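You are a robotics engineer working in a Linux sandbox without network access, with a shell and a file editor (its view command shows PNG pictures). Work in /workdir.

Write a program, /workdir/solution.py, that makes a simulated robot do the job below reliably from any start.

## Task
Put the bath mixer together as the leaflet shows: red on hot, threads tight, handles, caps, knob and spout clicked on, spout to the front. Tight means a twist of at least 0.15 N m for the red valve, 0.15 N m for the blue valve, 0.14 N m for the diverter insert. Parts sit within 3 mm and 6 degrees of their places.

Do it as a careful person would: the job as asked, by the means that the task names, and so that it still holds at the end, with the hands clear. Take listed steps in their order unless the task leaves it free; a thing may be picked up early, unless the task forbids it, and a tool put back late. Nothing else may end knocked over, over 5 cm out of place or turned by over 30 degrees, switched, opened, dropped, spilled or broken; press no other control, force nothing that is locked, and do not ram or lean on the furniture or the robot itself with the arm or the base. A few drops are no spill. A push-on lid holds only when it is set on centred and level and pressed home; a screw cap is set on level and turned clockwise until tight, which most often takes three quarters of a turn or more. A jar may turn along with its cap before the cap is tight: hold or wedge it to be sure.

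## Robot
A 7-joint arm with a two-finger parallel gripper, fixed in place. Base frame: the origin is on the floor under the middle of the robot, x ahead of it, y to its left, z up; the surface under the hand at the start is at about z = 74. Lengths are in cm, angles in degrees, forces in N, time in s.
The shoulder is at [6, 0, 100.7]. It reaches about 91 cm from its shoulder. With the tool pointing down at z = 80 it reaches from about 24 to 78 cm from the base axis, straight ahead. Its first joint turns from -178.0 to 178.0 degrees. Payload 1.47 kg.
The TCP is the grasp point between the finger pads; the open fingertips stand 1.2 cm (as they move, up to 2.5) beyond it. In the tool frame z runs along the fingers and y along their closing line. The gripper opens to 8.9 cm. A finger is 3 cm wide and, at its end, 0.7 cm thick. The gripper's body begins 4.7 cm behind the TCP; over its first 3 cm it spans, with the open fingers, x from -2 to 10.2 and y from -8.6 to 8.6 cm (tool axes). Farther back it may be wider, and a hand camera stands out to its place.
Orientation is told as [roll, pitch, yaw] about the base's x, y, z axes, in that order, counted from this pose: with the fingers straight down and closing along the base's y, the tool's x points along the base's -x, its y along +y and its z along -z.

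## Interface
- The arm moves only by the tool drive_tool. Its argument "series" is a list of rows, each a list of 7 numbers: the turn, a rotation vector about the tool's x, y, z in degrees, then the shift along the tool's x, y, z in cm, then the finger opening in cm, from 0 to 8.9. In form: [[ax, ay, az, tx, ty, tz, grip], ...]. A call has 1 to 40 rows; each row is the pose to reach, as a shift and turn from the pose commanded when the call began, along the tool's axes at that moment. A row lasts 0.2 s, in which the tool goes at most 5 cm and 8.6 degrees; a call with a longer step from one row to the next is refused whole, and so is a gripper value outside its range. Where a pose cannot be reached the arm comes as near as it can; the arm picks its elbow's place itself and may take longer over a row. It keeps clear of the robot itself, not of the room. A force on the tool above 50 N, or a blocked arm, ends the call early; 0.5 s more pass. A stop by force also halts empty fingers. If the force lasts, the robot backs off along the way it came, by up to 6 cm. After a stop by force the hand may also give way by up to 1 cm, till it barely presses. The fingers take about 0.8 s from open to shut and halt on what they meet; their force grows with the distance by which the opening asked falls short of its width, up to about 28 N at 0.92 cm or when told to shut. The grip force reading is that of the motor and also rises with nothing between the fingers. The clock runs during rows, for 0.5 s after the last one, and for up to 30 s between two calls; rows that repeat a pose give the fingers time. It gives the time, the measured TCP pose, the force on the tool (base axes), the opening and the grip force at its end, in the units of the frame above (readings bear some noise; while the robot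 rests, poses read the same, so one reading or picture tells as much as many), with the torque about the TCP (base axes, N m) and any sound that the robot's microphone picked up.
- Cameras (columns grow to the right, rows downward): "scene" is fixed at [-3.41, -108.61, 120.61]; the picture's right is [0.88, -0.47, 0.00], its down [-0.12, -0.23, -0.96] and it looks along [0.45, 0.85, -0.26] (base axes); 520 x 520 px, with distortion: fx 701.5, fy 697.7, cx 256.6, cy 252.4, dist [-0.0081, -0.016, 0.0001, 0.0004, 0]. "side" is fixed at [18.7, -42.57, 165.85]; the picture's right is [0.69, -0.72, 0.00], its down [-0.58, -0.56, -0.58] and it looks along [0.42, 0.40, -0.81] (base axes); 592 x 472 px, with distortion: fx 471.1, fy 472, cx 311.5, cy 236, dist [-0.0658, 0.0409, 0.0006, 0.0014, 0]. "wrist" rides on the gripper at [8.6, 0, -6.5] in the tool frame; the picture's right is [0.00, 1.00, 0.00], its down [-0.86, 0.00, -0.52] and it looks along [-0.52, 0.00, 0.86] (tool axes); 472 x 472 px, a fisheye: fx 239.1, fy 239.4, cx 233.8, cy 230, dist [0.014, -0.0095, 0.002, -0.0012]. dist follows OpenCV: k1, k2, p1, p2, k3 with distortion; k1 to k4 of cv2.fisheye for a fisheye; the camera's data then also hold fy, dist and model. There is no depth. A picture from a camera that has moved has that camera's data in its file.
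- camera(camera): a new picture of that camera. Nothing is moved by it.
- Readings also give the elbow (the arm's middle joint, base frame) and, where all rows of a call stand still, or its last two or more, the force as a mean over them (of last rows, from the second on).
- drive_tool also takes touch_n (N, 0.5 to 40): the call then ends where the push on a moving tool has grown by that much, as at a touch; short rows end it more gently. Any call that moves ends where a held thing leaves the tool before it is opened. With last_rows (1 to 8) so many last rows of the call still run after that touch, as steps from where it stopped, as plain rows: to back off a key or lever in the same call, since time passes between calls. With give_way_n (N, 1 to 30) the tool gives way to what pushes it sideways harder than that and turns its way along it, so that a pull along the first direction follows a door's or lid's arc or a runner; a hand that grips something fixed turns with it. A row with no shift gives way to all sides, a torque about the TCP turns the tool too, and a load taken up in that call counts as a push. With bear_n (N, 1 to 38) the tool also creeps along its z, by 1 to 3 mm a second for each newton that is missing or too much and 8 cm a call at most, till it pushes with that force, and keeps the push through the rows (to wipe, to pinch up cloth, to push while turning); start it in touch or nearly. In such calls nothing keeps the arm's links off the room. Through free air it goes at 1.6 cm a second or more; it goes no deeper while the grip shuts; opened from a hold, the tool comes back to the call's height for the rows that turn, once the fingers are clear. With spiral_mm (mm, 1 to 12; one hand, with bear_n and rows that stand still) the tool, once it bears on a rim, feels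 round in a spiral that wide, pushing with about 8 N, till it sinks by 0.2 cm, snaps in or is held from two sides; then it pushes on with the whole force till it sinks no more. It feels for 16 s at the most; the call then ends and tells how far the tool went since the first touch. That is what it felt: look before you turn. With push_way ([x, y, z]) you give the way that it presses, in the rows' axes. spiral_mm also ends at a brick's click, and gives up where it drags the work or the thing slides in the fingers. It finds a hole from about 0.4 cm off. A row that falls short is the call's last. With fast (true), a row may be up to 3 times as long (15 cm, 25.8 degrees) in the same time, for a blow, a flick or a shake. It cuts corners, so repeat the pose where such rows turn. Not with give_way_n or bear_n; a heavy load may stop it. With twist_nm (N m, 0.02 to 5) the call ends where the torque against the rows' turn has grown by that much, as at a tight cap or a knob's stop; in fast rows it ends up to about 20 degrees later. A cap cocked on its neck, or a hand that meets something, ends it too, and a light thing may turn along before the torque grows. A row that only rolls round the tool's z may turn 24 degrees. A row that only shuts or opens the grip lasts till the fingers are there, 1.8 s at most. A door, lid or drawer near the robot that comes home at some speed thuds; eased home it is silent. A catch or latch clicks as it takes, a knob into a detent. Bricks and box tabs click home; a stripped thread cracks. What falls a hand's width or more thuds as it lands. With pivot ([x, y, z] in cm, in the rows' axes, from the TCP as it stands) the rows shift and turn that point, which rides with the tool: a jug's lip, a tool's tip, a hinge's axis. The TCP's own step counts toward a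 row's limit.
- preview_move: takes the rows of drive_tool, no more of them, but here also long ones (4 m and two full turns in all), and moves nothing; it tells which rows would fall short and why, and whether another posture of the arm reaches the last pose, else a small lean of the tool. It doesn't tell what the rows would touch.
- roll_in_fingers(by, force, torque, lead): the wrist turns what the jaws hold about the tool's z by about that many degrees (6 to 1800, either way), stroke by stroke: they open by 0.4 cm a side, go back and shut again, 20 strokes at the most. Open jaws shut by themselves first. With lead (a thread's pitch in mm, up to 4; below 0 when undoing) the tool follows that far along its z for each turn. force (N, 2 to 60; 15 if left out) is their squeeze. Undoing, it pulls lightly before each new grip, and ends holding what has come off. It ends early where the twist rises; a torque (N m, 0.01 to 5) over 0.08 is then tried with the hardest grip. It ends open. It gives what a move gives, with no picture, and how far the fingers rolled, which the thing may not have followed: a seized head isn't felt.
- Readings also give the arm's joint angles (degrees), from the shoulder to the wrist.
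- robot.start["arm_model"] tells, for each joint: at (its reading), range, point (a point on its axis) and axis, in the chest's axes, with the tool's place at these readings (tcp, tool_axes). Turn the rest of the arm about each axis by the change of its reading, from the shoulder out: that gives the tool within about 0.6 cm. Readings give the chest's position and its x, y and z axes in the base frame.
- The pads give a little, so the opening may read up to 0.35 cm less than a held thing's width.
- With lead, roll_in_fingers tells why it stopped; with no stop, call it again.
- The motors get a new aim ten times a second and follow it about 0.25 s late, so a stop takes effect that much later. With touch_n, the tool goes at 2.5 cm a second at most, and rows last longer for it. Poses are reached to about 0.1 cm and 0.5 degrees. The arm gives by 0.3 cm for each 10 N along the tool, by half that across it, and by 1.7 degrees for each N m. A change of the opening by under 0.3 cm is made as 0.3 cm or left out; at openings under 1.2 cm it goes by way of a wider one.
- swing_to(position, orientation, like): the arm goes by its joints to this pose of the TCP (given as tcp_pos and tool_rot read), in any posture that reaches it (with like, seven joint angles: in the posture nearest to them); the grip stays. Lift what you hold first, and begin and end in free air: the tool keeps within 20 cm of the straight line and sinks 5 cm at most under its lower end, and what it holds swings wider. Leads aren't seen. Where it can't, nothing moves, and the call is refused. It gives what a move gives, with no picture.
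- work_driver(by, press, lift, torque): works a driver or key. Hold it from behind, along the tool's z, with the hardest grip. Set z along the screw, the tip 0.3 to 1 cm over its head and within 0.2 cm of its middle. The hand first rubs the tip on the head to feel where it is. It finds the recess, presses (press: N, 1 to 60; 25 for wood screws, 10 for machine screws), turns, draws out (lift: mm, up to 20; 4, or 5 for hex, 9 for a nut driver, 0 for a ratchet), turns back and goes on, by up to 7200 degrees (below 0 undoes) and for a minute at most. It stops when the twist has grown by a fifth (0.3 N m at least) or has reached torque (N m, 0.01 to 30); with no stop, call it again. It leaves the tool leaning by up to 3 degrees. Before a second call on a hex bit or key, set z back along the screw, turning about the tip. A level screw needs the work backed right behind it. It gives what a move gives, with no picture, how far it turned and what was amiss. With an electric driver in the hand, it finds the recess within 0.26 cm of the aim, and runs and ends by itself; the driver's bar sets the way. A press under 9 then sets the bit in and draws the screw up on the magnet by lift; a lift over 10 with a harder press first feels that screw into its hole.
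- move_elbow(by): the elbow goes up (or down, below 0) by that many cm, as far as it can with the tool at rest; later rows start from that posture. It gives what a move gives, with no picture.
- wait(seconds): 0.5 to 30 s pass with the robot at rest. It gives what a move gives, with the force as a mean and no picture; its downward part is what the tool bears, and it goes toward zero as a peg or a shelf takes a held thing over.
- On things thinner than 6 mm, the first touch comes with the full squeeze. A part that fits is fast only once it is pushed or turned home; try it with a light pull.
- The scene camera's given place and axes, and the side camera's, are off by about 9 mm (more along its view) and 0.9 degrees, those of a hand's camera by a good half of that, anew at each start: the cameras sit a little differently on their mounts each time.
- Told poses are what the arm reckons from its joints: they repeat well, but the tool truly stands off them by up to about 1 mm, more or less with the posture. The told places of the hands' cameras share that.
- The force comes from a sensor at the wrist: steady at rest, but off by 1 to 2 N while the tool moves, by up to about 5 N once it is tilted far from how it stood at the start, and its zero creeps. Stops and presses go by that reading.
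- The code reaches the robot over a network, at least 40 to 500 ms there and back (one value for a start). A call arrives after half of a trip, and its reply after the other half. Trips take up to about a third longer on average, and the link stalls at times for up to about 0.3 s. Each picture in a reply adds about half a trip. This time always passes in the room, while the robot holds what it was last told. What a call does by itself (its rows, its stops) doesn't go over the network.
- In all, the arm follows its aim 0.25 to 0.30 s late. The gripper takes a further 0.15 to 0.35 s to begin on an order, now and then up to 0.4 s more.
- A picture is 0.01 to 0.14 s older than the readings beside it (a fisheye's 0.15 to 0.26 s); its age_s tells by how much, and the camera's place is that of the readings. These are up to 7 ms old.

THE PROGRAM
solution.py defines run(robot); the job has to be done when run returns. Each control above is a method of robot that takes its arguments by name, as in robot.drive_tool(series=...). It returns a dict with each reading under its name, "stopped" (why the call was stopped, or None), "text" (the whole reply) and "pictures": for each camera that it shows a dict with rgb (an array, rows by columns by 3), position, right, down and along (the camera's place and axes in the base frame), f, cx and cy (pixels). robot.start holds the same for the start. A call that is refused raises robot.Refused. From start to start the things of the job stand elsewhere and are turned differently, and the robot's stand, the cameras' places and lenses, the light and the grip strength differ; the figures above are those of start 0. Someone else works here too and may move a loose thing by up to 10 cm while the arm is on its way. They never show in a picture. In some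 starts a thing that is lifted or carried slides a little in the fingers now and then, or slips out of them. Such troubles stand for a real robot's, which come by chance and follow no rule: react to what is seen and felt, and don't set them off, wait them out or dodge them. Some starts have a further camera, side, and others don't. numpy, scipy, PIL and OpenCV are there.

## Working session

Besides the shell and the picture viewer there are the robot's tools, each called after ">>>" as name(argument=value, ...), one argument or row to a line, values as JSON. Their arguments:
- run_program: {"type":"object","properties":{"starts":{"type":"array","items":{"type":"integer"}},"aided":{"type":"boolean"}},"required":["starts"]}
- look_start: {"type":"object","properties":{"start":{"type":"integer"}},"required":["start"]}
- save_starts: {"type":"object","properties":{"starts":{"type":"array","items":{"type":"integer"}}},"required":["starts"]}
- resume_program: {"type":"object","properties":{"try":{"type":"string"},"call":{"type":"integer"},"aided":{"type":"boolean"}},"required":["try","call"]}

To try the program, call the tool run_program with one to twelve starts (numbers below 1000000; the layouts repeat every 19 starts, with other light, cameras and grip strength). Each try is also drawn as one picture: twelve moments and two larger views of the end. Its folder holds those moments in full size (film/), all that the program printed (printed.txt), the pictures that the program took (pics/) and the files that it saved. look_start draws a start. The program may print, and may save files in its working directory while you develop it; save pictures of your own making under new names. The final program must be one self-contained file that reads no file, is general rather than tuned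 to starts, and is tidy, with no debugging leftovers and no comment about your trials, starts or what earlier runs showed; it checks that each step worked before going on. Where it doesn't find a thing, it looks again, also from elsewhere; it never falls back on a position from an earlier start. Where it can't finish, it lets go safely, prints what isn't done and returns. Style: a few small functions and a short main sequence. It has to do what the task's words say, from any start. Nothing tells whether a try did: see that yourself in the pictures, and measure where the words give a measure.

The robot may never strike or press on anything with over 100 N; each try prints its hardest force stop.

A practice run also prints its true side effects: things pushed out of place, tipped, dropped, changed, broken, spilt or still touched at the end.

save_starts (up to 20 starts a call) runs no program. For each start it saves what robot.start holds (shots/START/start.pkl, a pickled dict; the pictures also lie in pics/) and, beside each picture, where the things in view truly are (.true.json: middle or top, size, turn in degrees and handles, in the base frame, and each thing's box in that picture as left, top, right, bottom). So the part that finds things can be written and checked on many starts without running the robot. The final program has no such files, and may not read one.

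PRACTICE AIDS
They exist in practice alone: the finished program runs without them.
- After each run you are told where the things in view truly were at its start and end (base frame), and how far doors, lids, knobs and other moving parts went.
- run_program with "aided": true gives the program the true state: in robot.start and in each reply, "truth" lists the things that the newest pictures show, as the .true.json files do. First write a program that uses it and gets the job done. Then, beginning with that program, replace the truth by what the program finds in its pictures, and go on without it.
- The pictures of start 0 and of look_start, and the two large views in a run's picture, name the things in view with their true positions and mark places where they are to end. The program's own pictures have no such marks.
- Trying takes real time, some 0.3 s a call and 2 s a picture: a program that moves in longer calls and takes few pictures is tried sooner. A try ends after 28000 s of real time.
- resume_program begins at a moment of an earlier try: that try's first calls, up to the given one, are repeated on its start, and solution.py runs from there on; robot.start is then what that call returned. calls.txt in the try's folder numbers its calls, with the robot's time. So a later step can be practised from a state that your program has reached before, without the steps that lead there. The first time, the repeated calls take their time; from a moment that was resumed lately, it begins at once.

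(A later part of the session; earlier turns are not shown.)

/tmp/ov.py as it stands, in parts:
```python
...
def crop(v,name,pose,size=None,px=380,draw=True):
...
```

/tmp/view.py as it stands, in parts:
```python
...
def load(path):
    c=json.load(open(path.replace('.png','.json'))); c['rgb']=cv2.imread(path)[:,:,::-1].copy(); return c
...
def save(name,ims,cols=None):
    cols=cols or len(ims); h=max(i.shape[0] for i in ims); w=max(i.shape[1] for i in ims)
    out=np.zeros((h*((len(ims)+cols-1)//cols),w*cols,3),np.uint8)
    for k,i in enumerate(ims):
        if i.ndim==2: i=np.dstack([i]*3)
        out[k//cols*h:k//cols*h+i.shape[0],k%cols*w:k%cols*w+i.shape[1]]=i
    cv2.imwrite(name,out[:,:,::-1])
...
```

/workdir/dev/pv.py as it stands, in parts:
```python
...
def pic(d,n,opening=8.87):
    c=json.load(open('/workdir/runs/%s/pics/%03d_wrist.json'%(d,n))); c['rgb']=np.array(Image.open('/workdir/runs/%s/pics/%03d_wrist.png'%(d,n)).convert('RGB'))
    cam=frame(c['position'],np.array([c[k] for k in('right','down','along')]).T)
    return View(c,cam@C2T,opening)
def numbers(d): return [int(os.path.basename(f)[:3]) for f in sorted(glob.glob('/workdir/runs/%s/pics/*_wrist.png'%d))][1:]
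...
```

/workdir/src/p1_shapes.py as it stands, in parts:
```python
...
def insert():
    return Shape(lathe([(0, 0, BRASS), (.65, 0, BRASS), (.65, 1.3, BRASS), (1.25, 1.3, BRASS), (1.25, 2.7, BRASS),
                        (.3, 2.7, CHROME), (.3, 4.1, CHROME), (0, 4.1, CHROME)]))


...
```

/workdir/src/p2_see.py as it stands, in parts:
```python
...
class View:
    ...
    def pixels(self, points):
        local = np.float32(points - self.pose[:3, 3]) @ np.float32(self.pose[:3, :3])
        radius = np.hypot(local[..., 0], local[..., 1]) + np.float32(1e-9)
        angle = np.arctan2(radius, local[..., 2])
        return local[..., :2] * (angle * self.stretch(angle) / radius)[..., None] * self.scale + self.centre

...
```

>>> run_program(
  starts=[306,307,308,309,310,311,312],
  aided=false,
)

```text
start 306: the program ran to its end; ended at 920 s after 411 calls; force stops 0; side effects: none; picture: runs/045_start306/film.png
truly, at the start (base frame, cm): chrome shroud middle [43.3, 3.0, 75.1], turned -140.0 degrees; chrome shroud middle [74.2, -8.2, 75.1], turned 85.0 degrees; spout ring middle [40.8, -16.8, 74.5], turned 48.0 degrees; red valve middle [73.4, -17.0, 75.2], turned 158.0 degrees; blue valve middle [46.4, 17.6, 75.2], turned -63.0 degrees; red cross handle middle [48.3, -39.4, 75.3], turned -95.0 degrees; blue cross handle middle [60.2, -43.5, 75.3], turned -29.0 degrees; red index cap middle [52.8, -8.2, 74.8], turned 14.0 degrees; blue index cap middle [52.1, -14.1, 74.8], turned -98.0 degrees; diverter insert middle [61.2, 31.7, 75.2], turned -178.0 degrees; diverter knob middle [60.3, 15.3, 75.2], turned -35.0 degrees; swan spout middle [47.1, -28.4, 80.5], turned -113.0 degrees; valve holder middle [59.0, 9.0, 75.2], turned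 -90.0 degrees; spout holder middle [47.3, -28.5, 76.9], turned -113.0 degrees
truly, at the end (base frame, cm): chrome shroud middle [62.0, -18.5, 83.9], turned -153.0 degrees; chrome shroud middle [62.0, -3.5, 83.9], turned 25.0 degrees; spout ring middle [62.0, -11.0, 82.3], turned 0.0 degrees; red valve middle [62.0, -3.5, 83.9], turned 76.0 degrees; blue valve middle [62.0, -18.5, 83.9], turned 163.0 degrees; red cross handle middle [62.0, -3.5, 86.5], turned -90.0 degrees; blue cross handle middle [62.0, -18.5, 86.5], turned -90.0 degrees; red index cap middle [62.0, -3.5, 88.1], turned 102.0 degrees; blue index cap middle [62.0, -18.5, 88.1], turned -157.0 degrees; diverter insert middle [66.6, -11.0, 83.6], turned 179.0 degrees; diverter knob middle [66.6, -11.0, 85.6], turned -125.0 degrees; swan spout middle [58.0, -11.0, 86.5], turned -90.0 degrees; valve holder middle [59.0, 9.0, 75.2], turned -90.0 degrees; spout holder middle [47.3, -28.4, 76.9], turned -113.0 degrees; leaflet middle [92.8, -10.1, 87.3], turned -78.0 degrees
The mixer is put together.

start 307: the program ran to its end; ended at 1040 s after 443 calls; force stops 0; side effects: none; picture: runs/045_start307/film.png
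truly, at the start (base frame, cm): chrome shroud middle [40.3, 34.5, 75.1], turned -114.0 degrees; chrome shroud middle [42.9, 0.8, 75.1], turned 144.0 degrees; spout ring middle [76.0, -11.8, 74.5], turned -92.0 degrees; red valve middle [56.2, 8.8, 75.2], turned -136.0 degrees; blue valve middle [39.8, 12.6, 75.2], turned -166.0 degrees; red cross handle middle [49.4, -25.8, 75.3], turned -74.0 degrees; blue cross handle middle [69.1, -29.5, 75.3], turned -69.0 degrees; red index cap middle [57.2, -5.1, 74.8], turned -70.0 degrees; blue index cap middle [58.4, -15.5, 74.8], turned 84.0 degrees; diverter insert middle [76.0, 16.4, 75.2], turned -115.0 degrees; diverter knob middle [63.8, 29.0, 75.2], turned -79.0 degrees; swan spout middle [69.1, -20.1, 80.5], turned -92.0 degrees
truly, at the end (base frame, cm): chrome shroud middle [67.0, -8.5, 83.9], turned -130.0 degrees; chrome shroud middle [67.0, 6.4, 83.9], turned 143.0 degrees; spout ring middle [66.9, -1.1, 82.3], turned 30.0 degrees; red valve middle [67.0, 6.5, 83.9], turned -175.0 degrees; blue valve middle [67.0, -8.5, 83.9], turned -180.0 degrees; red cross handle middle [67.0, 6.5, 86.5], turned 0.0 degrees; blue cross handle middle [67.0, -8.5, 86.5], turned 0.0 degrees; red index cap middle [67.0, 6.5, 88.1], turned 20.0 degrees; blue index cap middle [67.0, -8.5, 88.2], turned 83.0 degrees; diverter insert middle [71.6, -1.0, 83.6], turned 158.0 degrees; diverter knob middle [71.6, -1.0, 85.6], turned -76.0 degrees; swan spout middle [63.0, -1.0, 86.5], turned -90.0 degrees; leaflet middle [89.8, 5.2, 87.3], turned -91.0 degrees; spout holder middle [69.3, -20.1, 76.9], turned -92.0 degrees; valve holder middle [65.7, 21.1, 75.2], turned -87.0 degrees
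The mixer is put together.

start 308: the program ran to its end; ended at 1218 s after 546 calls; force stops 0; side effects: none; picture: runs/045_start308/film.png
truly, at the start (base frame, cm): chrome shroud middle [73.6, 1.2, 75.1], turned 21.0 degrees; chrome shroud middle [72.2, 16.2, 75.1], turned 138.0 degrees; spout ring middle [41.6, -17.4, 74.5], turned -175.0 degrees; red valve middle [68.4, 38.1, 75.2], turned 96.0 degrees; blue valve middle [44.9, 4.8, 75.2], turned -44.0 degrees; red cross handle middle [48.9, -35.6, 75.3], turned 27.0 degrees; blue cross handle middle [63.0, -35.4, 75.3], turned -58.0 degrees; red index cap middle [51.5, -1.1, 74.8], turned -99.0 degrees; blue index cap middle [51.3, -9.1, 74.8], turned 88.0 degrees; diverter insert middle [54.0, -1.7, 75.4], turned -172.0 degrees; diverter knob middle [50.5, 24.8, 75.2], turned 2.0 degrees; swan spout middle [59.4, -13.2, 77.1], turned -114.0 degrees; valve holder middle [59.0, 19.0, 75.2], turned -90.0 degrees
truly, at the end (base frame, cm): chrome shroud middle [62.0, -8.5, 83.9], turned -54.0 degrees; chrome shroud middle [62.0, 6.5, 83.9], turned 123.0 degrees; spout ring middle [62.0, -0.9, 82.3], turned -130.0 degrees; red valve middle [62.0, 6.5, 83.9], turned 153.0 degrees; blue valve middle [62.0, -8.5, 83.9], turned 164.0 degrees; red cross handle middle [62.0, 6.5, 86.5], turned -180.0 degrees; blue cross handle middle [62.0, -8.5, 86.5], turned -90.0 degrees; red index cap middle [62.0, 6.5, 88.2], turned -174.0 degrees; blue index cap middle [62.0, -8.5, 88.2], turned 28.0 degrees; diverter insert middle [66.6, -1.0, 83.6], turned 172.0 degrees; diverter knob middle [66.6, -1.0, 85.6], turned -88.0 degrees; swan spout middle [58.0, -0.9, 86.5], turned -90.0 degrees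; spout holder middle [59.0, -21.1, 76.9], turned -91.0 degrees; valve holder middle [59.0, 19.0, 75.2], turned -90.0 degrees; leaflet middle [90.7, -7.0, 87.3], turned -85.0 degrees
red handle: it is not where it was seen
The mixer is put together.

start 309: the program ran to its end; ended at 1116 s after 468 calls; force stops 0; side effects: none; picture: runs/045_start309/film.png
truly, at the start (base frame, cm): chrome shroud middle [39.6, 4.6, 75.1], turned -176.0 degrees; chrome shroud middle [66.4, 45.2, 75.1], turned -179.0 degrees; spout ring middle [72.2, 7.4, 74.5], turned -160.0 degrees; red valve middle [37.7, 19.3, 75.2], turned 14.0 degrees; blue valve middle [59.1, 26.6, 75.2], turned 65.0 degrees; red cross handle middle [52.2, -27.4, 75.3], turned -53.0 degrees; blue cross handle middle [69.7, -31.5, 75.3], turned -34.0 degrees; red index cap middle [47.1, -1.7, 74.8], turned 89.0 degrees; blue index cap middle [39.5, -11.2, 74.8], turned 79.0 degrees; diverter insert middle [47.7, 7.9, 75.2], turned 147.0 degrees; diverter knob middle [60.4, 34.8, 75.2], turned 20.0 degrees; swan spout middle [65.8, -21.2, 80.5], turned -89.0 degrees
truly, at the end (base frame, cm): chrome shroud middle [62.1, 6.5, 83.9], turned -174.0 degrees; chrome shroud middle [62.0, -8.4, 83.9], turned 166.0 degrees; spout ring middle [62.0, -1.0, 82.3], turned -117.0 degrees; red valve middle [62.0, 6.5, 83.9], turned 180.0 degrees; blue valve middle [62.0, -8.5, 83.9], turned -150.0 degrees; red cross handle middle [62.0, 6.5, 86.5], turned 1.0 degrees; blue cross handle middle [62.0, -8.5, 86.5], turned -91.0 degrees; red index cap middle [62.0, 6.5, 88.2], turned 88.0 degrees; blue index cap middle [62.0, -8.5, 88.1], turned 79.0 degrees; diverter insert middle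 [66.6, -1.0, 83.6], turned -179.0 degrees; diverter knob middle [66.6, -1.0, 85.6], turned 19.0 degrees; swan spout middle [58.0, -1.0, 86.5], turned -90.0 degrees; valve holder middle [59.0, 19.0, 75.2], turned -90.0 degrees; spout holder middle [65.9, -21.2, 76.9], turned -89.0 degrees; leaflet middle [91.4, 7.7, 87.3], turned -97.0 degrees
blue handle: it is not where it was seen
The mixer is put together.

start 310: the program ran to its end; ended at 1174 s after 508 calls; force stops 0; side effects: none; picture: runs/045_start310/film.png
truly, at the start (base frame, cm): chrome shroud middle [74.8, 29.9, 75.1], turned 32.0 degrees; chrome shroud middle [45.9, 8.1, 75.1], turned 158.0 degrees; spout ring middle [43.0, -20.3, 74.5], turned -158.0 degrees; red valve middle [48.4, 17.8, 75.2], turned 177.0 degrees; blue valve middle [48.2, 27.1, 75.2], turned -28.0 degrees; red cross handle middle [52.7, -40.6, 75.3], turned -100.0 degrees; blue cross handle middle [69.5, -43.7, 75.3], turned -51.0 degrees; red index cap middle [46.6, -9.0, 74.8], turned 11.0 degrees; blue index cap middle [54.8, -23.9, 74.8], turned 56.0 degrees; diverter insert middle [57.0, 34.3, 75.2], turned -17.0 degrees; diverter knob middle [59.1, 26.1, 75.2], turned -91.0 degrees; swan spout middle [58.0, -31.4, 80.5], turned -91.0 degrees; spout holder middle [58.2, -31.4, 76.9], turned -91.0 degrees
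truly, at the end (base frame, cm): chrome shroud middle [62.0, -18.5, 83.9], turned 21.0 degrees; chrome shroud middle [62.0, -3.5, 83.9], turned 158.0 degrees; spout ring middle [61.9, -11.0, 82.3], turned 155.0 degrees; red valve middle [62.0, -3.5, 83.9], turned -160.0 degrees; blue valve middle [62.0, -18.5, 83.9], turned 108.0 degrees; red cross handle middle [62.0, -3.5, 86.5], turned -90.0 degrees; blue cross handle middle [62.0, -18.5, 86.5], turned -90.0 degrees; red index cap middle [62.0, -3.5, 88.1], turned 12.0 degrees; blue index cap middle [62.0, -18.5, 88.2], turned -33.0 degrees; diverter insert middle [66.6, -11.0, 83.6], turned -180.0 degrees; diverter knob middle [66.6, -11.0, 85.6], turned -106.0 degrees; swan spout middle [58.0, -11.0, 86.5], turned -89.0 degrees; spout holder middle [58.1, -31.4, 76.9], turned -90.0 degrees; valve holder middle [59.0, 9.0, 75.2], turned -90.0 degrees; leaflet middle [91.1, -10.9, 87.3], turned -79.0 degrees
red valve: it is not where it was seen
spout: it slipped out of the fingers
The mixer is put together.

start 311: the program ran to its end; ended at 1067 s after 470 calls; force stops 0; side effects: none; picture: runs/045_start311/film.png
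truly, at the start (base frame, cm): chrome shroud middle [52.8, -2.0, 75.1], turned 177.0 degrees; chrome shroud middle [64.9, 22.7, 75.1], turned -52.0 degrees; spout ring middle [80.3, 5.1, 74.5], turned 26.0 degrees; red valve middle [45.2, -0.6, 75.2], turned -178.0 degrees; blue valve middle [58.2, 25.7, 75.2], turned 135.0 degrees; red cross handle middle [44.4, -29.4, 75.3], turned -49.0 degrees; blue cross handle middle [79.6, -33.6, 75.3], turned -38.0 degrees; red index cap middle [57.8, -9.5, 74.8], turned 124.0 degrees; blue index cap middle [58.3, -14.6, 74.8], turned 124.0 degrees; diverter insert middle [50.4, -11.3, 75.2], turned -30.0 degrees; diverter knob middle [60.1, 36.5, 75.2], turned -131.0 degrees; swan spout middle [65.7, -26.0, 80.5], turned -83.0 degrees; valve holder middle [64.0, 14.0, 75.2], turned -90.0 degrees
truly, at the end (base frame, cm): chrome shroud middle [67.0, 1.6, 83.9], turned 176.0 degrees; chrome shroud middle [67.0, -13.4, 83.9], turned -67.0 degrees; spout ring middle [67.0, -5.9, 82.3], turned -150.0 degrees; red valve middle [67.0, 1.5, 83.9], turned 148.0 degrees; blue valve middle [67.0, -13.5, 83.9], turned 161.0 degrees; red cross handle middle [67.0, 1.5, 86.5], turned 0.0 degrees; blue cross handle middle [67.0, -13.5, 86.5], turned -90.0 degrees; red index cap middle [67.0, 1.5, 88.1], turned -146.0 degrees; blue index cap middle [67.0, -13.5, 88.1], turned 154.0 degrees; diverter insert middle [71.6, -6.0, 83.6], turned -91.0 degrees; diverter knob middle [71.6, -6.0, 85.6], turned -133.0 degrees; swan spout middle [63.0, -5.9, 86.5], turned -91.0 degrees; valve holder middle [64.0, 14.0, 75.2], turned -90.0 degrees; spout holder middle [65.8, -26.0, 76.9], turned -83.0 degrees; leaflet middle [95.6, -0.5, 87.3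], turned -91.0 degrees
red valve: it is not where it was seen
The mixer is put together.

start 312: the program ran to its end; ended at 1202 s after 493 calls; force stops 0; side effects: none; picture: runs/045_start312/film.png
truly, at the start (base frame, cm): chrome shroud middle [66.4, 16.6, 75.1], turned 164.0 degrees; chrome shroud middle [57.3, 21.6, 75.1], turned -129.0 degrees; spout ring middle [78.8, -12.4, 74.5], turned -161.0 degrees; red valve middle [77.6, 6.2, 75.2], turned 42.0 degrees; blue valve middle [47.5, 21.3, 75.2], turned -62.0 degrees; red cross handle middle [58.5, -43.2, 75.3], turned -90.0 degrees; blue cross handle middle [78.2, -36.1, 75.3], turned -92.0 degrees; red index cap middle [53.9, -19.0, 74.8], turned -87.0 degrees; blue index cap middle [48.8, -22.6, 74.8], turned 18.0 degrees; diverter insert middle [49.9, -5.1, 75.2], turned 60.0 degrees; diverter knob middle [54.2, 32.0, 75.2], turned -70.0 degrees; swan spout middle [65.6, -30.5, 80.5], turned -102.0 degrees; spout holder middle [65.7, -30.5, 76.9], turned -102.0 degrees
truly, at the end (base frame, cm): chrome shroud middle [67.0, -3.4, 83.9], turned 105.0 degrees; chrome shroud middle [67.0, -18.4, 83.9], turned -145.0 degrees; spout ring middle [66.9, -11.0, 82.3], turned 20.0 degrees; red valve middle [67.0, -3.5, 83.9], turned -137.0 degrees; blue valve middle [67.0, -18.5, 83.9], turned 163.0 degrees; red cross handle middle [67.0, -3.5, 86.5], turned -90.0 degrees; blue cross handle middle [67.0, -18.5, 86.5], turned -180.0 degrees; red index cap middle [67.0, -3.5, 88.1], turned -118.0 degrees; blue index cap middle [67.0, -18.5, 88.1], turned 18.0 degrees; diverter insert middle [71.6, -11.0, 83.6], turned 153.0 degrees; diverter knob middle [71.6, -11.0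, 85.6], turned -90.0 degrees; swan spout middle [63.0, -11.0, 86.5], turned -90.0 degrees; spout holder middle [65.7, -30.5, 76.9], turned -102.0 degrees; valve holder middle [64.0, 9.0, 75.2], turned -90.0 degrees; leaflet middle [95.6, -12.6, 87.3], turned -98.0 degrees
insert: it is not where it was seen
The mixer is put together.
```

>>> run_program(
  starts=[313,314,315,316,317,318],
  aided=false,
)

```text
start 313: the program ran to its end; ended at 1146 s after 467 calls; force stops 0; side effects: none; picture: runs/046_start313/film.png
truly, at the start (base frame, cm): chrome shroud middle [77.7, 27.0, 75.1], turned 25.0 degrees; chrome shroud middle [61.1, 38.6, 75.1], turned 38.0 degrees; spout ring middle [40.4, 18.0, 74.5], turned -45.0 degrees; red valve middle [77.8, 16.8, 75.2], turned -33.0 degrees; blue valve middle [41.4, 3.2, 75.2], turned 126.0 degrees; red cross handle middle [51.1, -35.9, 75.3], turned 168.0 degrees; blue cross handle middle [64.2, -30.1, 75.3], turned -65.0 degrees; red index cap middle [46.7, -6.8, 74.8], turned -105.0 degrees; blue index cap middle [52.0, -11.6, 74.8], turned -78.0 degrees; diverter insert middle [47.0, 2.5, 75.2], turned -118.0 degrees; diverter knob middle [51.8, 35.6, 75.2], turned -164.0 degrees; swan spout middle [59.5, -20.6, 78.5], turned 6.0 degrees
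truly, at the end (base frame, cm): chrome shroud middle [62.0, -8.5, 83.9], turned 10.0 degrees; chrome shroud middle [62.0, 6.5, 83.9], turned 38.0 degrees; spout ring middle [62.0, -1.1, 82.3], turned 0.0 degrees; red valve middle [62.0, 6.5, 83.9], turned -180.0 degrees; blue valve middle [62.0, -8.5, 83.9], turned 165.0 degrees; red cross handle middle [62.0, 6.5, 86.5], turned -180.0 degrees; blue cross handle middle [62.0, -8.5, 86.5], turned -90.0 degrees; red index cap middle [62.0, 6.5, 88.1], turned -104.0 degrees; blue index cap middle [62.0, -8.5, 88.1], turned -142.0 degrees; diverter insert middle [66.6, -1.0, 83.6], turned 90.0 degrees; diverter knob middle [66.6, -1.0, 85.6], turned -166.0 degrees; swan spout middle [58.0, -1.0, 86.5], turned -89.0 degrees; spout holder middle [59.0, -21.1, 76.9], turned -90.0 degrees; valve holder middle [59.0, 19.0, 75.2], turned -90.0 degrees; leaflet middle [87.6, -10.3, 87.3], turned -93.0 degrees
insert: it is not where it was seen
The mixer is put together.

start 314: the program ran to its end; ended at 1273 s after 563 calls; force stops 0; side effects: none; picture: runs/046_start314/film.png
truly, at the start (base frame, cm): chrome shroud middle [44.0, 10.3, 75.1], turned 152.0 degrees; chrome shroud middle [68.3, 27.9, 75.1], turned -8.0 degrees; spout ring middle [44.4, 16.9, 74.5], turned -96.0 degrees; red valve middle [53.2, -6.9, 75.2], turned 154.0 degrees; blue valve middle [51.4, 32.2, 75.2], turned 171.0 degrees; red cross handle middle [41.2, -28.0, 75.3], turned -77.0 degrees; blue cross handle middle [64.3, -35.6, 75.3], turned 148.0 degrees; red index cap middle [50.3, 2.7, 74.8], turned -57.0 degrees; blue index cap middle [47.1, -10.8, 74.8], turned -90.0 degrees; diverter insert middle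 [59.0, 39.1, 75.2], turned -108.0 degrees; diverter knob middle [59.0, 48.4, 75.2], turned -138.0 degrees; swan spout middle [57.9, -18.6, 80.5], turned -96.0 degrees; spout holder middle [58.0, -18.6, 76.9], turned -96.0 degrees
truly, at the end (base frame, cm): chrome shroud middle [62.1, 6.5, 83.9], turned 152.0 degrees; chrome shroud middle [62.0, -8.6, 83.9], turned -24.0 degrees; spout ring middle [62.0, -1.0, 82.3], turned -51.0 degrees; red valve middle [62.0, 6.5, 83.9], turned 141.0 degrees; blue valve middle [62.0, -8.5, 83.9], turned 170.0 degrees; red cross handle middle [62.0, 6.5, 86.5], turned 0.0 degrees; blue cross handle middle [62.0, -8.5, 86.5], turned 90.0 degrees; red index cap middle [62.0, 6.5, 88.1], turned -102.0 degrees; blue index cap middle [62.0, -8.5, 88.2], turned -89.0 degrees; diverter insert middle [66.6, -1.0, 83.6], turned 157.0 degrees; diverter knob middle [66.6, -1.0, 85.6], turned 22.0 degrees; swan spout middle [58.0, -1.0, 86.5], turned -90.0 degrees; leaflet middle [84.3, -5.2, 87.3], turned -75.0 degrees; spout holder middle [58.0, -18.6, 76.9], turned -96.0 degrees; valve holder middle [59.0, 19.0, 75.2], turned -90.0 degrees
knob: it slipped out of the fingers
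The mixer is put together.

start 315: the program ran to its end; ended at 970 s after 408 calls; force stops 0; side effects: none; picture: runs/046_start315/film.png
truly, at the start (base frame, cm): chrome shroud middle [74.3, 28.2, 75.1], turned -17.0 degrees; chrome shroud middle [74.7, 0.0, 75.1], turned 57.0 degrees; spout ring middle [47.4, 1.6, 74.5], turned 67.0 degrees; red valve middle [73.5, 17.7, 75.2], turned 168.0 degrees; blue valve middle [64.9, 37.2, 75.2], turned 152.0 degrees; red cross handle middle [42.0, -30.7, 75.3], turned -73.0 degrees; blue cross handle middle [64.5, -30.6, 75.3], turned -53.0 degrees; red index cap middle [50.1, -5.4, 74.8], turned -110.0 degrees; blue index cap middle [49.9, -11.5, 74.8], turned -86.0 degrees; diverter insert middle [54.2, 28.0, 75.2], turned -154.0 degrees; diverter knob middle [66.9, 28.2, 75.2], turned 5.0 degrees; swan spout middle [50.0, -18.6, 80.5], turned -89.0 degrees; spout holder middle [50.2, -18.6, 76.9], turned -89.0 degrees
truly, at the end (base frame, cm): chrome shroud middle [62.0, -8.5, 83.9], turned -61.0 degrees; chrome shroud middle [62.0, 6.6, 83.9], turned 13.0 degrees; spout ring middle [62.0, -1.0, 82.3], turned 112.0 degrees; red valve middle [62.0, 6.5, 83.9], turned 91.0 degrees; blue valve middle [62.0, -8.5, 83.9], turned 165.0 degrees; red cross handle middle [62.0, 6.5, 86.5], turned 90.0 degrees; blue cross handle middle [62.0, -8.5, 86.5], turned -90.0 degrees; red index cap middle [62.0, 6.5, 88.1], turned -144.0 degrees; blue index cap middle [62.0, -8.5, 88.1], turned -176.0 degrees; diverter insert middle [66.6, -1.0, 83.6], turned -179.0 degrees; diverter knob middle [66.6, -1.0, 85.6], turned 12.0 degrees; swan spout middle [58.0, -1.0, 86.5], turned -90.0 degrees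; spout holder middle [50.2, -18.6, 76.9], turned -89.0 degrees; valve holder middle [59.0, 19.0, 75.2], turned -90.0 degrees; leaflet middle [91.6, 8.6, 87.3], turned -82.0 degrees
The mixer is put together.

start 316: the program ran to its end; ended at 1092 s after 473 calls; force stops 0; side effects: none; picture: runs/046_start316/film.png
truly, at the start (base frame, cm): chrome shroud middle [40.2, 13.5, 75.1], turned -87.0 degrees; chrome shroud middle [46.0, 21.2, 75.1], turned -57.0 degrees; spout ring middle [42.7, -13.0, 74.5], turned 70.0 degrees; red valve middle [67.6, 31.9, 75.2], turned 153.0 degrees; blue valve middle [48.0, 7.9, 75.2], turned -27.0 degrees; red cross handle middle [46.1, -26.2, 75.3], turned -168.0 degrees; blue cross handle middle [68.3, -29.1, 75.3], turned -84.0 degrees; red index cap middle [51.9, -3.4, 74.8], turned 137.0 degrees; blue index cap middle [51.8, -12.0, 74.8], turned 76.0 degrees; diverter insert middle [74.5, 19.3, 75.2], turned -44.0 degrees; diverter knob middle [46.9, 27.0, 75.2], turned -180.0 degrees; swan spout middle [59.3, -19.8, 78.6], turned 2.0 degrees; spout holder middle [59.0, -21.0, 76.9], turned -90.0 degrees
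truly, at the end (base frame, cm): chrome shroud middle [62.0, -8.5, 83.9], turned -102.0 degrees; chrome shroud middle [62.0, 6.5, 83.9], turned -86.0 degrees; spout ring middle [62.0, -1.0, 82.3], turned 117.0 degrees; red valve middle [62.0, 6.5, 83.9], turned -73.0 degrees; blue valve middle [62.0, -8.5, 83.9], turned 165.0 degrees; red cross handle middle [62.0, 6.5, 86.5], turned -90.0 degrees; blue cross handle middle [62.0, -8.5, 86.5], turned -90.0 degrees; red index cap middle [62.0, 6.5, 88.1], turned 61.0 degrees; blue index cap middle [62.0, -8.5, 88.2], turned 168.0 degrees; diverter insert middle [66.6, -1.0, 83.6], turned -176.0 degrees; diverter knob middle [66.6, -1.0, 85.6], turned -180.0 degrees; swan spout middle [58.0, -1.0, 86.5], turned -89.0 degrees; spout holder middle [59.0, -21.0, 76.9], turned -90.0 degrees; valve holder middle [59.0, 19.0, 75.2], turned -90.0 degrees; leaflet middle [88.5, -12.2, 87.3], turned -74.0 degrees
red valve: it slipped out of the fingers
The mixer is put together.

start 317: the program ran to its end; ended at 1382 s after 643 calls; force stops 0; side effects: none; picture: runs/046_start317/film.png
truly, at the start (base frame, cm): chrome shroud middle [74.8, 28.8, 75.1], turned 47.0 degrees; chrome shroud middle [55.9, 32.9, 75.1], turned -172.0 degrees; spout ring middle [45.2, -0.1, 74.5], turned -143.0 degrees; red valve middle [71.0, -1.1, 75.2], turned 71.0 degrees; blue valve middle [74.4, 18.2, 75.2], turned 98.0 degrees; red cross handle middle [49.2, -17.6, 75.3], turned -80.0 degrees; blue cross handle middle [69.7, -29.7, 75.3], turned 153.0 degrees; red index cap middle [52.8, 8.7, 74.8], turned -30.0 degrees; blue index cap middle [48.6, -9.7, 74.8], turned 77.0 degrees; diverter insert middle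 [71.2, 9.2, 75.2], turned -76.0 degrees; diverter knob middle [42.7, 36.6, 75.2], turned -70.0 degrees; swan spout middle [67.7, -14.7, 80.5], turned -57.0 degrees
truly, at the end (base frame, cm): chrome shroud middle [62.0, 11.6, 83.9], turned 47.0 degrees; chrome shroud middle [62.0, -3.4, 83.9], turned -171.0 degrees; spout ring middle [62.0, 4.1, 82.3], turned -97.0 degrees; red valve middle [62.0, 11.5, 83.9], turned 139.0 degrees; blue valve middle [62.0, -3.5, 83.9], turned -133.0 degrees; red cross handle middle [62.0, 11.5, 86.5], turned -90.0 degrees; blue cross handle middle [62.0, -3.5, 86.5], turned 90.0 degrees; red index cap middle [62.0, 11.5, 88.1], turned -90.0 degrees; blue index cap middle [62.0, -3.5, 88.1], turned 77.0 degrees; diverter insert middle [66.6, 4.0, 83.6], turned -34.0 degrees; diverter knob middle [66.6, 4.0, 85.6], turned -72.0 degrees; swan spout middle [58.0, 4.1, 86.5], turned -90.0 degrees; valve holder middle [59.0, 24.0, 75.2], turned -90.0 degrees; spout holder middle [67.8, -14.6, 76.9], turned -56.0 degrees; leaflet middle [90.6, 9.4, 87.3], turned -94.0 degrees
insert: it slipped out of the fingers
insert: it was not found
red shroud: it slipped out of the fingers
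The mixer is put together.

start 318: the program ran to its end; ended at 1095 s after 463 calls; force stops 0; side effects: none; picture: runs/046_start318/film.png
truly, at the start (base frame, cm): chrome shroud middle [40.7, 10.8, 75.1], turned 7.0 degrees; chrome shroud middle [49.8, 18.3, 75.1], turned 178.0 degrees; spout ring middle [63.1, 50.9, 74.5], turned 125.0 degrees; red valve middle [76.9, 13.3, 75.2], turned -175.0 degrees; blue valve middle [46.3, 2.8, 75.2], turned 79.0 degrees; red cross handle middle [49.7, -17.6, 75.3], turned -56.0 degrees; blue cross handle middle [72.7, -21.9, 75.3], turned -66.0 degrees; red index cap middle [53.3, 5.0, 74.8], turned 32.0 degrees; blue index cap middle [50.3, -4.2, 74.8], turned -140.0 degrees; diverter insert middle [68.9, 38.1, 75.2], turned 119.0 degrees; diverter knob middle [49.1, 40.7, 75.2], turned 64.0 degrees; swan spout middle [66.5, -10.1, 80.5], turned -85.0 degrees
truly, at the end (base frame, cm): chrome shroud middle [62.0, 16.5, 83.9], turned 22.0 degrees; chrome shroud middle [62.0, 1.5, 83.9], turned 163.0 degrees; spout ring middle [62.1, 8.9, 82.3], turned -150.0 degrees; red valve middle [62.0, 16.5, 83.9], turned -166.0 degrees; blue valve middle [62.0, 1.5, 83.9], turned -135.0 degrees; red cross handle middle [62.0, 16.5, 86.5], turned -1.0 degrees; blue cross handle middle [62.0, 1.5, 86.5], turned 0.0 degrees; red index cap middle [62.0, 16.5, 88.1], turned -123.0 degrees; blue index cap middle [62.0, 1.5, 88.1], turned 160.0 degrees; diverter insert middle [66.6, 9.0, 83.6], turned 174.0 degrees; diverter knob middle [66.6, 9.0, 85.6], turned 78.0 degrees; swan spout middle [58.0, 9.0, 86.5], turned -90.0 degrees; spout holder middle [66.7, -10.1, 76.9], turned -85.0 degrees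; valve holder middle [59.0, 29.0, 75.2], turned -90.0 degrees; leaflet middle [93.2, 10.4, 87.3], turned -88.0 degrees
The mixer is put together.
```

```bash
cd /workdir; python3 - <<'E'
from PIL import Image, ImageDraw
import glob
ds=sorted(glob.glob('runs/04[456]_start3*'))
sheet=Image.new('RGB',(5*320,4*250))
for i,d in enumerate(ds):
    im=Image.open(d+'/film.png').convert('RGB').crop((780,630,1140,900)).resize((320,240))
    ImageDraw.Draw(im).text((2,2),d[-3:],fill=(255,0,0))
    sheet.paste(im,(i%5*320,i//5*250))
sheet.save('/tmp/ends.png')
E
ls runs/046_start317/film | head -30; ls runs/046_start317/pics | wc -l; ls runs/046_start317/pics | sed -n 1,6p; cat dev/pv.py
```

```text
00_0s.png
01_23s.png
02_62s.png
03_113s.png
04_146s.png
05_184s.png
06_423s.png
07_538s.png
08_675s.png
09_878s.png
10_1199s.png
11_1382s.png
214
000_scene.json
000_scene.png
000_side.json
000_side.png
000_wrist.json
000_wrist.png
from ov import *
import json
from PIL import Image
_s=pickle.load(open('/workdir/shots/3/start.pkl','rb')); _p=_s['pictures']['wrist']
_cam=frame(_p['position'],np.array([_p[k] for k in('right','down','along')]).T)
_tool=frame(_s['tcp_pos'],Rotation.from_euler('xyz',_s['tool_rot'],degrees=True).as_matrix()@DOWN)
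C2T=np.linalg.inv(_cam)@_tool
def pic(d,n,opening=8.87):
    c=json.load(open('/workdir/runs/%s/pics/%03d_wrist.json'%(d,n))); c['rgb']=np.array(Image.open('/workdir/runs/%s/pics/%03d_wrist.png'%(d,n)).convert('RGB'))
    cam=frame(c['position'],np.array([c[k] for k in('right','down','along')]).T)
    return View(c,cam@C2T,opening)
def numbers(d): return [int(os.path.basename(f)[:3]) for f in sorted(glob.glob('/workdir/runs/%s/pics/*_wrist.png'%d))][1:]
def bearings(d):
    f='/tmp/bear_%s.pkl'%d
    if not os.path.exists(f):
        V=[pic(d,n) for n in numbers(d)[:16]]
        m=calibrate(V[:9]); known=find_all([v.develop(m) for v in V[:9]],{},{},['mixer','leaflet'])
        m=calibrate(V); V=[v.develop(m) for v in V]
        mixer=fit(V[9:],SHAPES['mixer'],known['mixer'],[.3,.3,0,0,0,1])[1]; pickle.dump((m,find_all(V,{'mixer':mixer},{})),open(f,'wb'))
    return pickle.load(open(f,'rb'))
```

View /tmp/ends.png

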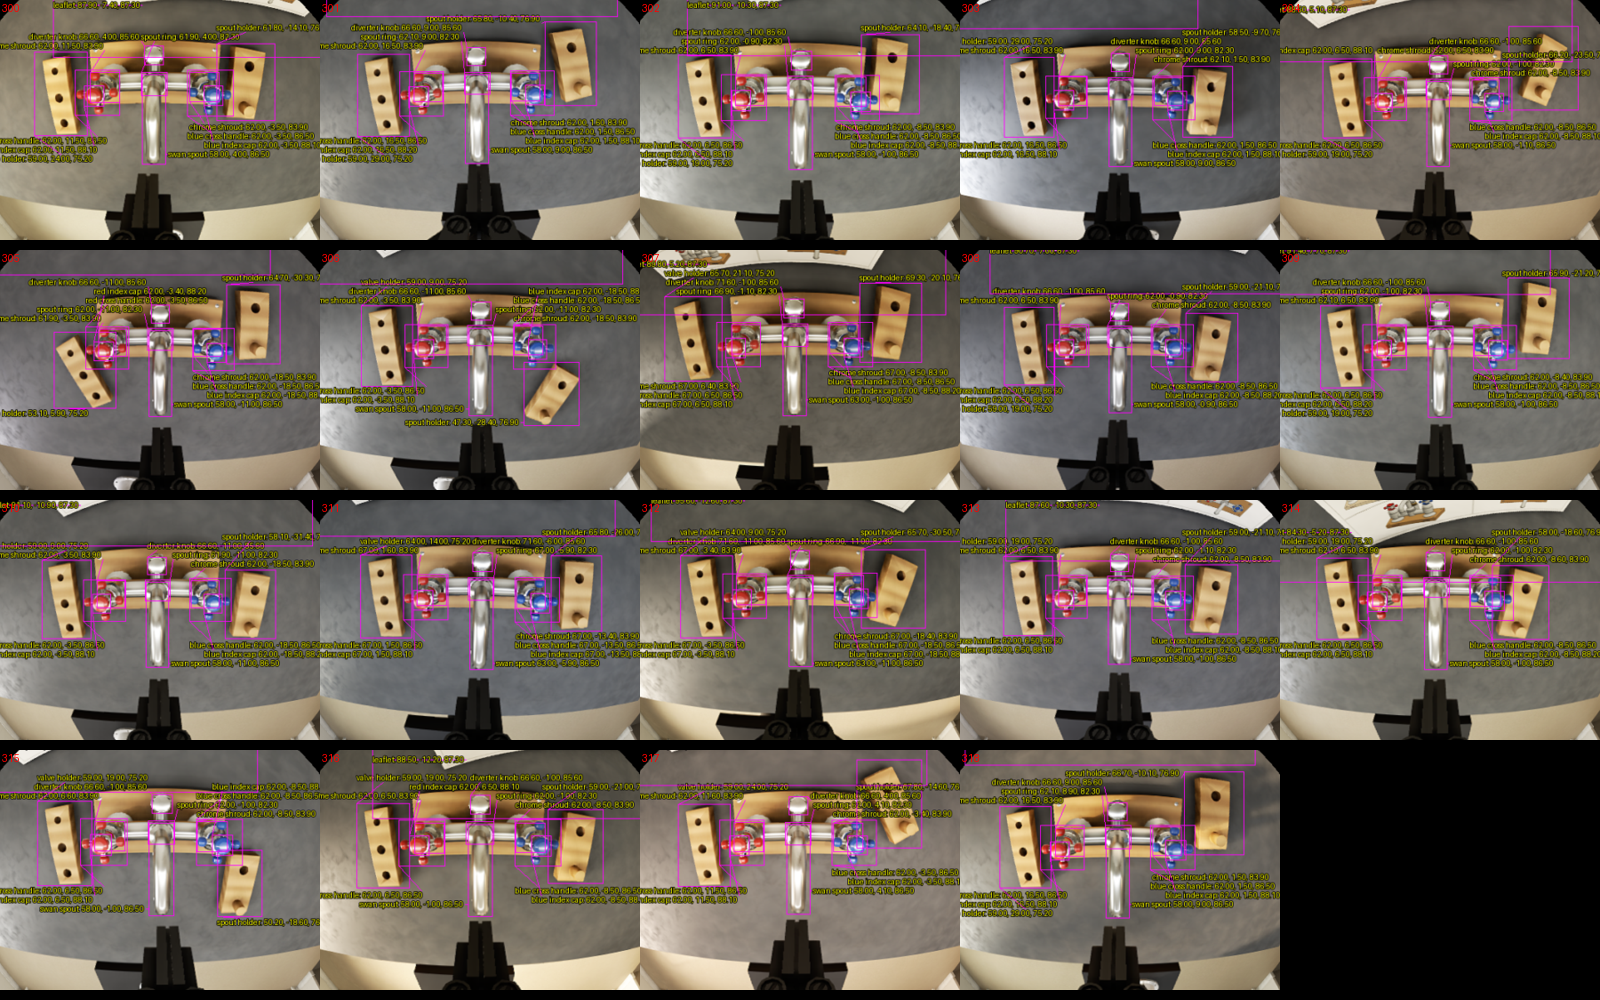

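```bash
cd /workdir/dev; cat groups.py | head -30; cat sheet.py | head -20; export OMP_NUM_THREADS=1; for d in 044_start300 046_start317; do echo $d; python3 groups.py $d | head -40; done
```

```text
from ov import *
from PIL import Image
import re
L=lambda d,i: pickle.load(open('/workdir/runs/%s/v%03d.pkl'%(d,i),'rb'))
def aim(c,dist=17):
    return np.array(c['position'])+dist*np.array(c['along'])
def groups(d):
    """runs of views aimed at one point"""
    fs=sorted(glob.glob('/workdir/runs/%s/v*.pkl'%d)); out=[]; cur=[]
    for i in range(len(fs)):
        c=L(d,i); c.pop('rgb'); p=np.array(c['position']); a=np.array(c['along']); t=(75.2-p[2])/a[2]; hit=p+t*a
        if c['opening']>8.5 and t<26 and cur and np.linalg.norm(hit-cur[0][1])<1.5: cur.append((i,hit,c))
        else:
            if len(cur)>=3: out.append(cur)
            cur=[(i,hit,c)] if c['opening']>8.5 and t<26 else []
    if len(cur)>=3: out.append(cur)
    res=[]
    for g in out:
        hit=np.mean([h for _,h,_ in g],0); T=[x for _,_,c in g for x in c['truth'] or []]
        x=min(T,key=lambda x:np.linalg.norm(hit-x['centre'])) if T else None
        if x and np.linalg.norm(hit-x['centre'])>3: x=None
        res.append((d,[i for i,_,_ in g][:4],hit,x))
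    return res
if __name__=='__main__':
    G=[g for d in sys.argv[1:] for g in groups(d)]; pickle.dump(G,open('/tmp/groups.pkl','wb'))
    for n,(d,ns,hit,x) in enumerate(G): print(n,d[-3:],ns,hit[:2].round(1),x and (kind(x),x['tilt']))
from groups import *
G=pickle.load(open('/tmp/groups.pkl','rb'))
def vs(n):
    d,ns,hit,x=G[n]; cs=[L(d,i) for i in ns]; return [mk(c).develop(c['mount']) for c in cs]
def posed(n,name,tilt):
    V=vs(n); th=THINGS[name]; hit=G[n][3]['centre'] if G[n][3] else G[n][2]
    s,p=max(search(V,th.shape,rest_poses(th,np.array([*hit[:2],74]),[tilt]),1.2,np.array([.4,.4,0,0,0,8])),key=lambda f:f[0])
    return V,fit(V,th.shape,p,[.1,.1,0,0,0,3*(tilt%180>0)])[1]
def sheet(items,out='/tmp/k.png',px=260,draw=False):
    rows=[]
    for n,name,tilt in items:
        V,p=posed(n,name,tilt); r=[np.clip(crop(v,name,p,px=px,draw=draw)*1.4,0,255).astype(np.uint8) for v in V]
        rows.append(np.hstack(r+[r[0]*0]*(4-len(r))))
    Image.fromarray(np.vstack(rows)).save(out)
044_start300
046_start317
```

```bash
cd /workdir/dev; export OMP_NUM_THREADS=1; cat > /tmp/aims.py <<'E'
import sys; sys.path.insert(0,'/workdir/dev')
from pv import *
for d in sys.argv[1:]:
    calls=[l.split() for l in open('/workdir/runs/%s/calls.txt'%d)]
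    cams=[c for c in calls if c[-1]=='camera']
    print(d,len(cams),len(numbers(d)))
    for n in numbers(d):
        c=json.load(open('/workdir/runs/%s/pics/%03d_wrist.json'%(d,n)))
        p=np.array(c['position']); a=np.array(c['along']); t=(75.2-p[2])/a[2]
        print(n,p.round(0),(p+t*a)[:2].round(1),round(t), end=' | ')
        if n%3==0: print()
        if n>75: break
E
python3 /tmp/aims.py 044_start300 046_start317 | cut -c1-200; ls ../runs/046_start317/pics | sed -n 7,14p
```

```text
044_start300 100 100
6 [ 38. -18. 106.] [ 33.8 -14. ] 31 | 
9 [ 48. -37. 107.] [ 45.4 -35. ] 32 | 
13 [ 71. -36. 107.] [ 68.2 -34.2] 31 | 16 [ 76. -10. 107.] [ 75.4 -10.3] 32 | 20 [ 56.  -3. 105.] [48.  1.] 32 | 23 [ 76.  10. 107.] [75.5 10.3] 32 | 27 [ 70.  37. 106.] [67.1 34.1] 31 | 
30 [ 48.  37. 106.] [45.4 35. ] 31 | 
34 [ 38.  18. 106.] [33.8 13.8] 31 | 39 [49. 17. 97.] [65.2  0.5] 32 | 
43 [ 62.   3. 105.] [61.8  4.4] 30 | 46 [ 69.  15. 102.] [60.2  1.8] 31 | 51 [ 58.   4. 105.] [62.7  4.1] 30 | 
56 [ 71.  -5. 101.] [59.9  6.1] 31 | 60 [ 62.   6. 105.] [61.8  3.7] 30 | 
63 [ 51. -11.  97.] [64.7  8. ] 32 | 
69 [44. 24. 86.] [53.  16.8] 16 | 
72 [45. 24. 81.] [49.2 20.1] 8 | 
109 [57. 30. 86.] [46.3 31.2] 15 | 046_start317 104 104
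5 [ 38.  18. 106.] [34.  13.9] 31 | 8 [ 48.  37. 106.] [45.5 35. ] 31 | 12 [ 70.  37. 106.] [67.2 34.4] 31 | 
16 [ 76.  10. 107.] [75.6 10.5] 32 | 19 [ 56.  -3. 105.] [48.3  1. ] 31 | 23 [ 76. -10. 107.] [ 75.7 -10.2] 32 | 26 [ 71. -36. 106.] [ 68.4 -34. ] 31 | 30 [ 48. -37. 106.] [ 45.6 -34.8] 31 | 
35 [ 38. -18. 106.] [ 34. -14.] 31 | 40 [ 52. -10.  97.] [65.   8.2] 32 | 44 [ 62.   6. 105.] [62.1  3.9] 30 | 48 [ 71.  -5. 102.] [60.2  6.3] 31 | 
52 [ 58.   4. 105.] [63.   4.4] 30 | 57 [ 70.  15. 102.] [60.5  1.9] 31 | 
61 [ 63.   3. 105.] [62.1  4.7] 30 | 65 [50. 17. 97.] [65.5  0.7] 32 | 71 [79. 10. 86.] [72.5  1.2] 16 | 75 [79. 10. 81.] [75.6  5.3] 8 | 
92 [41. 14. 90.] [40.6 22.5] 17 | 
005_wrist.json
005_wrist.png
008_wrist.json
008_wrist.png
012_wrist.json
012_wrist.png
016_wrist.json
016_wrist.png
```

```bash
cd /workdir/dev; export OMP_NUM_THREADS=1; sed -i 's/if n>75: break/if n>400: break/; s/^        print(n,p.round/        if n>100: print(n,p.round/; s/if n%3==0: print()/if n>100 and n%4==0: print()/' /tmp/aims.py; python3 /tmp/aims.py 044_start300 046_start317 | cut -c1-260
```

```text
044_start300 100 100
109 [57. 30. 86.] [46.3 31.2] 15 | 112 [58. 30. 81.] [51.5 30.7] 8 | 
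148 [37. 17. 83.] [46.1  4.6] 17 | 
152 [37. 16. 78.] [40.5 11.8] 7 | 
160 [ 38.  18. 106.] [33.7 13.9] 31 | 
163 [ 48.  37. 106.] [45.4 34.8] 31 | 166 [ 70.  36. 106.] [67.1 34.2] 31 | 169 [ 76.  10. 107.] [75.5 10.3] 32 | 173 [ 56.  -3. 106.] [48.1  0.9] 32 | 176 [ 76. -10. 107.] [ 75.5 -10.3] 32 | 
179 [ 71. -36. 107.] [ 68.2 -34.2] 31 | 182 [ 48. -37. 106.] [ 45.4 -34.8] 31 | 186 [ 38. -18. 106.] [ 33.8 -13.9] 31 | 192 [ 49. -23.  89.] [ 58.7 -12.5] 20 | 
196 [ 61. -19.  98.] [ 57.  -13.5] 23 | 
199 [ 62. -12.  94.] [ 56.7 -14.2] 19 | 203 [54. -3. 95.] [ 57.5 -15.2] 24 | 207 [61. 11. 98.] [68.9 -0.6] 27 | 211 [ 69.   7. 100.] [64.2  2. ] 26 | 214 [ 70.   1. 100.] [64.   5.3] 26 | 217 [62. -4. 98.] [68.2  8.4] 27 | 224 [ 38.  18. 106.] [33.8 13.9] 31 |
227 [ 48.  37. 106.] [45.5 34.9] 31 | 231 [ 70.  37. 107.] [67.1 34.2] 32 | 234 [ 76.  10. 107.] [75.5 10.4] 32 | 237 [ 56.  -3. 106.] [48.1  0.9] 32 | 240 [ 76. -10. 107.] [ 75.5 -10.3] 32 | 
243 [ 71. -36. 106.] [ 68.2 -34.2] 31 | 246 [ 48. -37. 106.] [ 45.4 -35. ] 31 | 250 [ 38. -18. 106.] [ 33.8 -13.9] 31 | 255 [45. -5. 90.] [48.6  3.1] 17 | 258 [52.  0. 92.] [48.5  3. ] 17 | 261 [52.  6. 92.] [48.5  3. ] 17 | 264 [44. 10. 90.] [48.5  3. ] 17 | 
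269 [54. -3. 95.] [ 57.5 -15.3] 24 | 273 [ 62. -12.  94.] [ 56.6 -14.5] 19 | 277 [ 61. -19.  98.] [ 56.8 -13.6] 23 | 281 [ 48. -23.  89.] [ 58.8 -12.6] 20 | 286 [62. -4. 98.] [68.4  8.4] 27 | 289 [ 70.   1. 100.] [64.   5.2] 26 | 292 [ 70.   7. 100.] [64.3  2.
295 [61. 11. 98.] [68.9 -0.5] 27 | 299 [44. 10. 90.] [48.5  3. ] 17 | 303 [52.  6. 92.] [48.4  3.1] 17 | 306 [52.  0. 92.] [48.5  3.1] 17 | 309 [45. -5. 90.] [48.5  3.1] 17 | 312 [41. 12. 83.] [52.3 -1.7] 19 | 
315 [42. 13. 78.] [45.3  7.6] 7 | 345 [58. 15. 88.] [52.4  9.2] 15 | 348 [58. 15. 83.] [54.6 11.4] 9 | 
370 [48. 23. 88.] [40.2 23.3] 15 | 373 [48. 23. 83.] [43.1 23.3] 9 | 395 [ 51. -36.  88.] [ 53.1 -28.2] 15 | 398 [ 51. -36.  83.] [ 52.  -31.2] 9 | 431 [ 76. -29.  88.] [ 68.2 -27.3] 15 | 046_start317 104 104
102 [33. 27. 90.] [40.5 22.6] 17 | 106 [43. 33. 86.] [40.4 22. ] 16 | 109 [43. 33. 81.] [41.7 27.1] 8 | 146 [77. 24. 90.] [75.2 20.2] 16 | 149 [77. 24. 85.] [75.7 21.6] 11 | 185 [81.  9. 88.] [72.8  9.5] 15 | 188 [80.  9. 83.] [75.7  9.3] 9 | 
203 [41. 14. 90.] [40.5 22.5] 17 | 206 [45. 22. 92.] [40.7 22.5] 17 | 209 [42. 27. 92.] [40.6 22.6] 17 | 212 [33. 27. 90.] [40.6 22.6] 17 | 
215 [50. 29. 85.] [39.  22.8] 16 | 219 [50. 29. 80.] [44.9 26.1] 8 | 228 [ 38.  18. 106.] [33.9 14. ] 31 | 
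231 [ 48.  37. 107.] [45.5 35. ] 32 | 234 [ 70.  37. 106.] [67.3 34.4] 31 | 237 [ 76.  10. 107.] [75.7 10.5] 32 | 241 [ 56.  -3. 105.] [48.2  1. ] 31 | 244 [ 76. -10. 107.] [ 75.6 -10.2] 32 | 
247 [ 71. -36. 107.] [ 68.4 -34.1] 31 | 250 [ 48. -37. 106.] [ 45.6 -34.8] 31 | 254 [ 38. -18. 106.] [ 33.9 -13.9] 31 | 260 [63. -4. 98.] [69.4  8.9] 27 | 
263 [ 71.   2. 100.] [65.1  5.7] 26 | 266 [ 71.   8. 100.] [65.4  2.7] 26 | 269 [62. 12. 98.] [70.   0.1] 27 | 276 [ 38.  18. 106.] [34.  13.9] 31 | 
280 [ 48.  37. 107.] [45.5 35. ] 31 | 
283 [ 70.  37. 106.] [67.2 34.4] 31 | 286 [ 76.  10. 107.] [75.5 10.5] 32 | 289 [ 56.  -3. 105.] [48.3  1. ] 32 | 292 [ 76. -10. 107.] [ 75.8 -10.2] 32 | 
295 [ 71. -36. 106.] [ 68.4 -34.1] 31 | 298 [ 48. -37. 106.] [ 45.5 -34.8] 31 | 302 [ 38. -18. 106.] [ 34.1 -13.8] 31 | 308 [47. 28. 90.] [45.3 36.6] 17 | 
311 [50. 37. 92.] [45.2 36.5] 17 | 314 [46. 41. 92.] [45.3 36.5] 17 | 317 [37. 39. 90.] [45.3 36.6] 17 | 321 [62. 11. 98.] [69.3 -0.3] 27 | 324 [ 70.   7. 100.] [64.8  2.3] 26 | 
327 [ 70.   1. 100.] [64.5  5.4] 26 | 331 [62. -4. 98.] [68.8  8.5] 27 | 335 [47. 28. 90.] [45.4 36.5] 17 | 338 [50. 37. 92.] [45.2 36.4] 17 | 341 [46. 41. 92.] [45.3 36.4] 17 | 344 [37. 39. 90.] [45.3 36.4] 17 | 
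347 [53. 37. 92.] [45.1 39.8] 18 | 350 [51. 38. 87.] [45.2 40.2] 14 | 376 [82. 33. 89.] [76.3 29.9] 15 | 
379 [82. 33. 84.] [78.1 31. ] 10 | 390 [ 38.  18. 106.] [34.  13.8] 31 | 393 [ 48.  37. 106.] [45.5 35. ] 31 | 396 [ 70.  37. 106.] [67.3 34.2] 31 | 
399 [ 76.  10. 107.] [75.5 10.5] 32 | 402 [ 56.  -3. 105.] [48.2  1. ] 32 | 
```

```bash
cd /workdir/dev; export OMP_NUM_THREADS=1; cat > /tmp/sh.py <<'E'
import sys; sys.path.insert(0,'/workdir/dev')
from pv import *
from PIL import ImageDraw
def rect(v,centre,half=12,px=300):
    xs=np.linspace(half,-half,px); P=np.array([[ (centre[0]+a,centre[1]+b,75.2) for b in xs] for a in xs],np.float32)
    return cv2.remap(v.picture['rgb'],v.pixels(P),None,cv2.INTER_LINEAR)
rows=[]
for d,c,sets in (('044_start300',(48,3),([160,163,173,182,186],[224,227,237,246,250])),('046_start317',(43,30),([228,231,234,241,254],[276,280,283,289,302]))):
    for ns in sets: rows.append(np.hstack([rect(pic(d,n),c) for n in ns]))
Image.fromarray(np.vstack(rows)).save('/tmp/k.png')
E
python3 /tmp/sh.py
```

```text
(no output)
```

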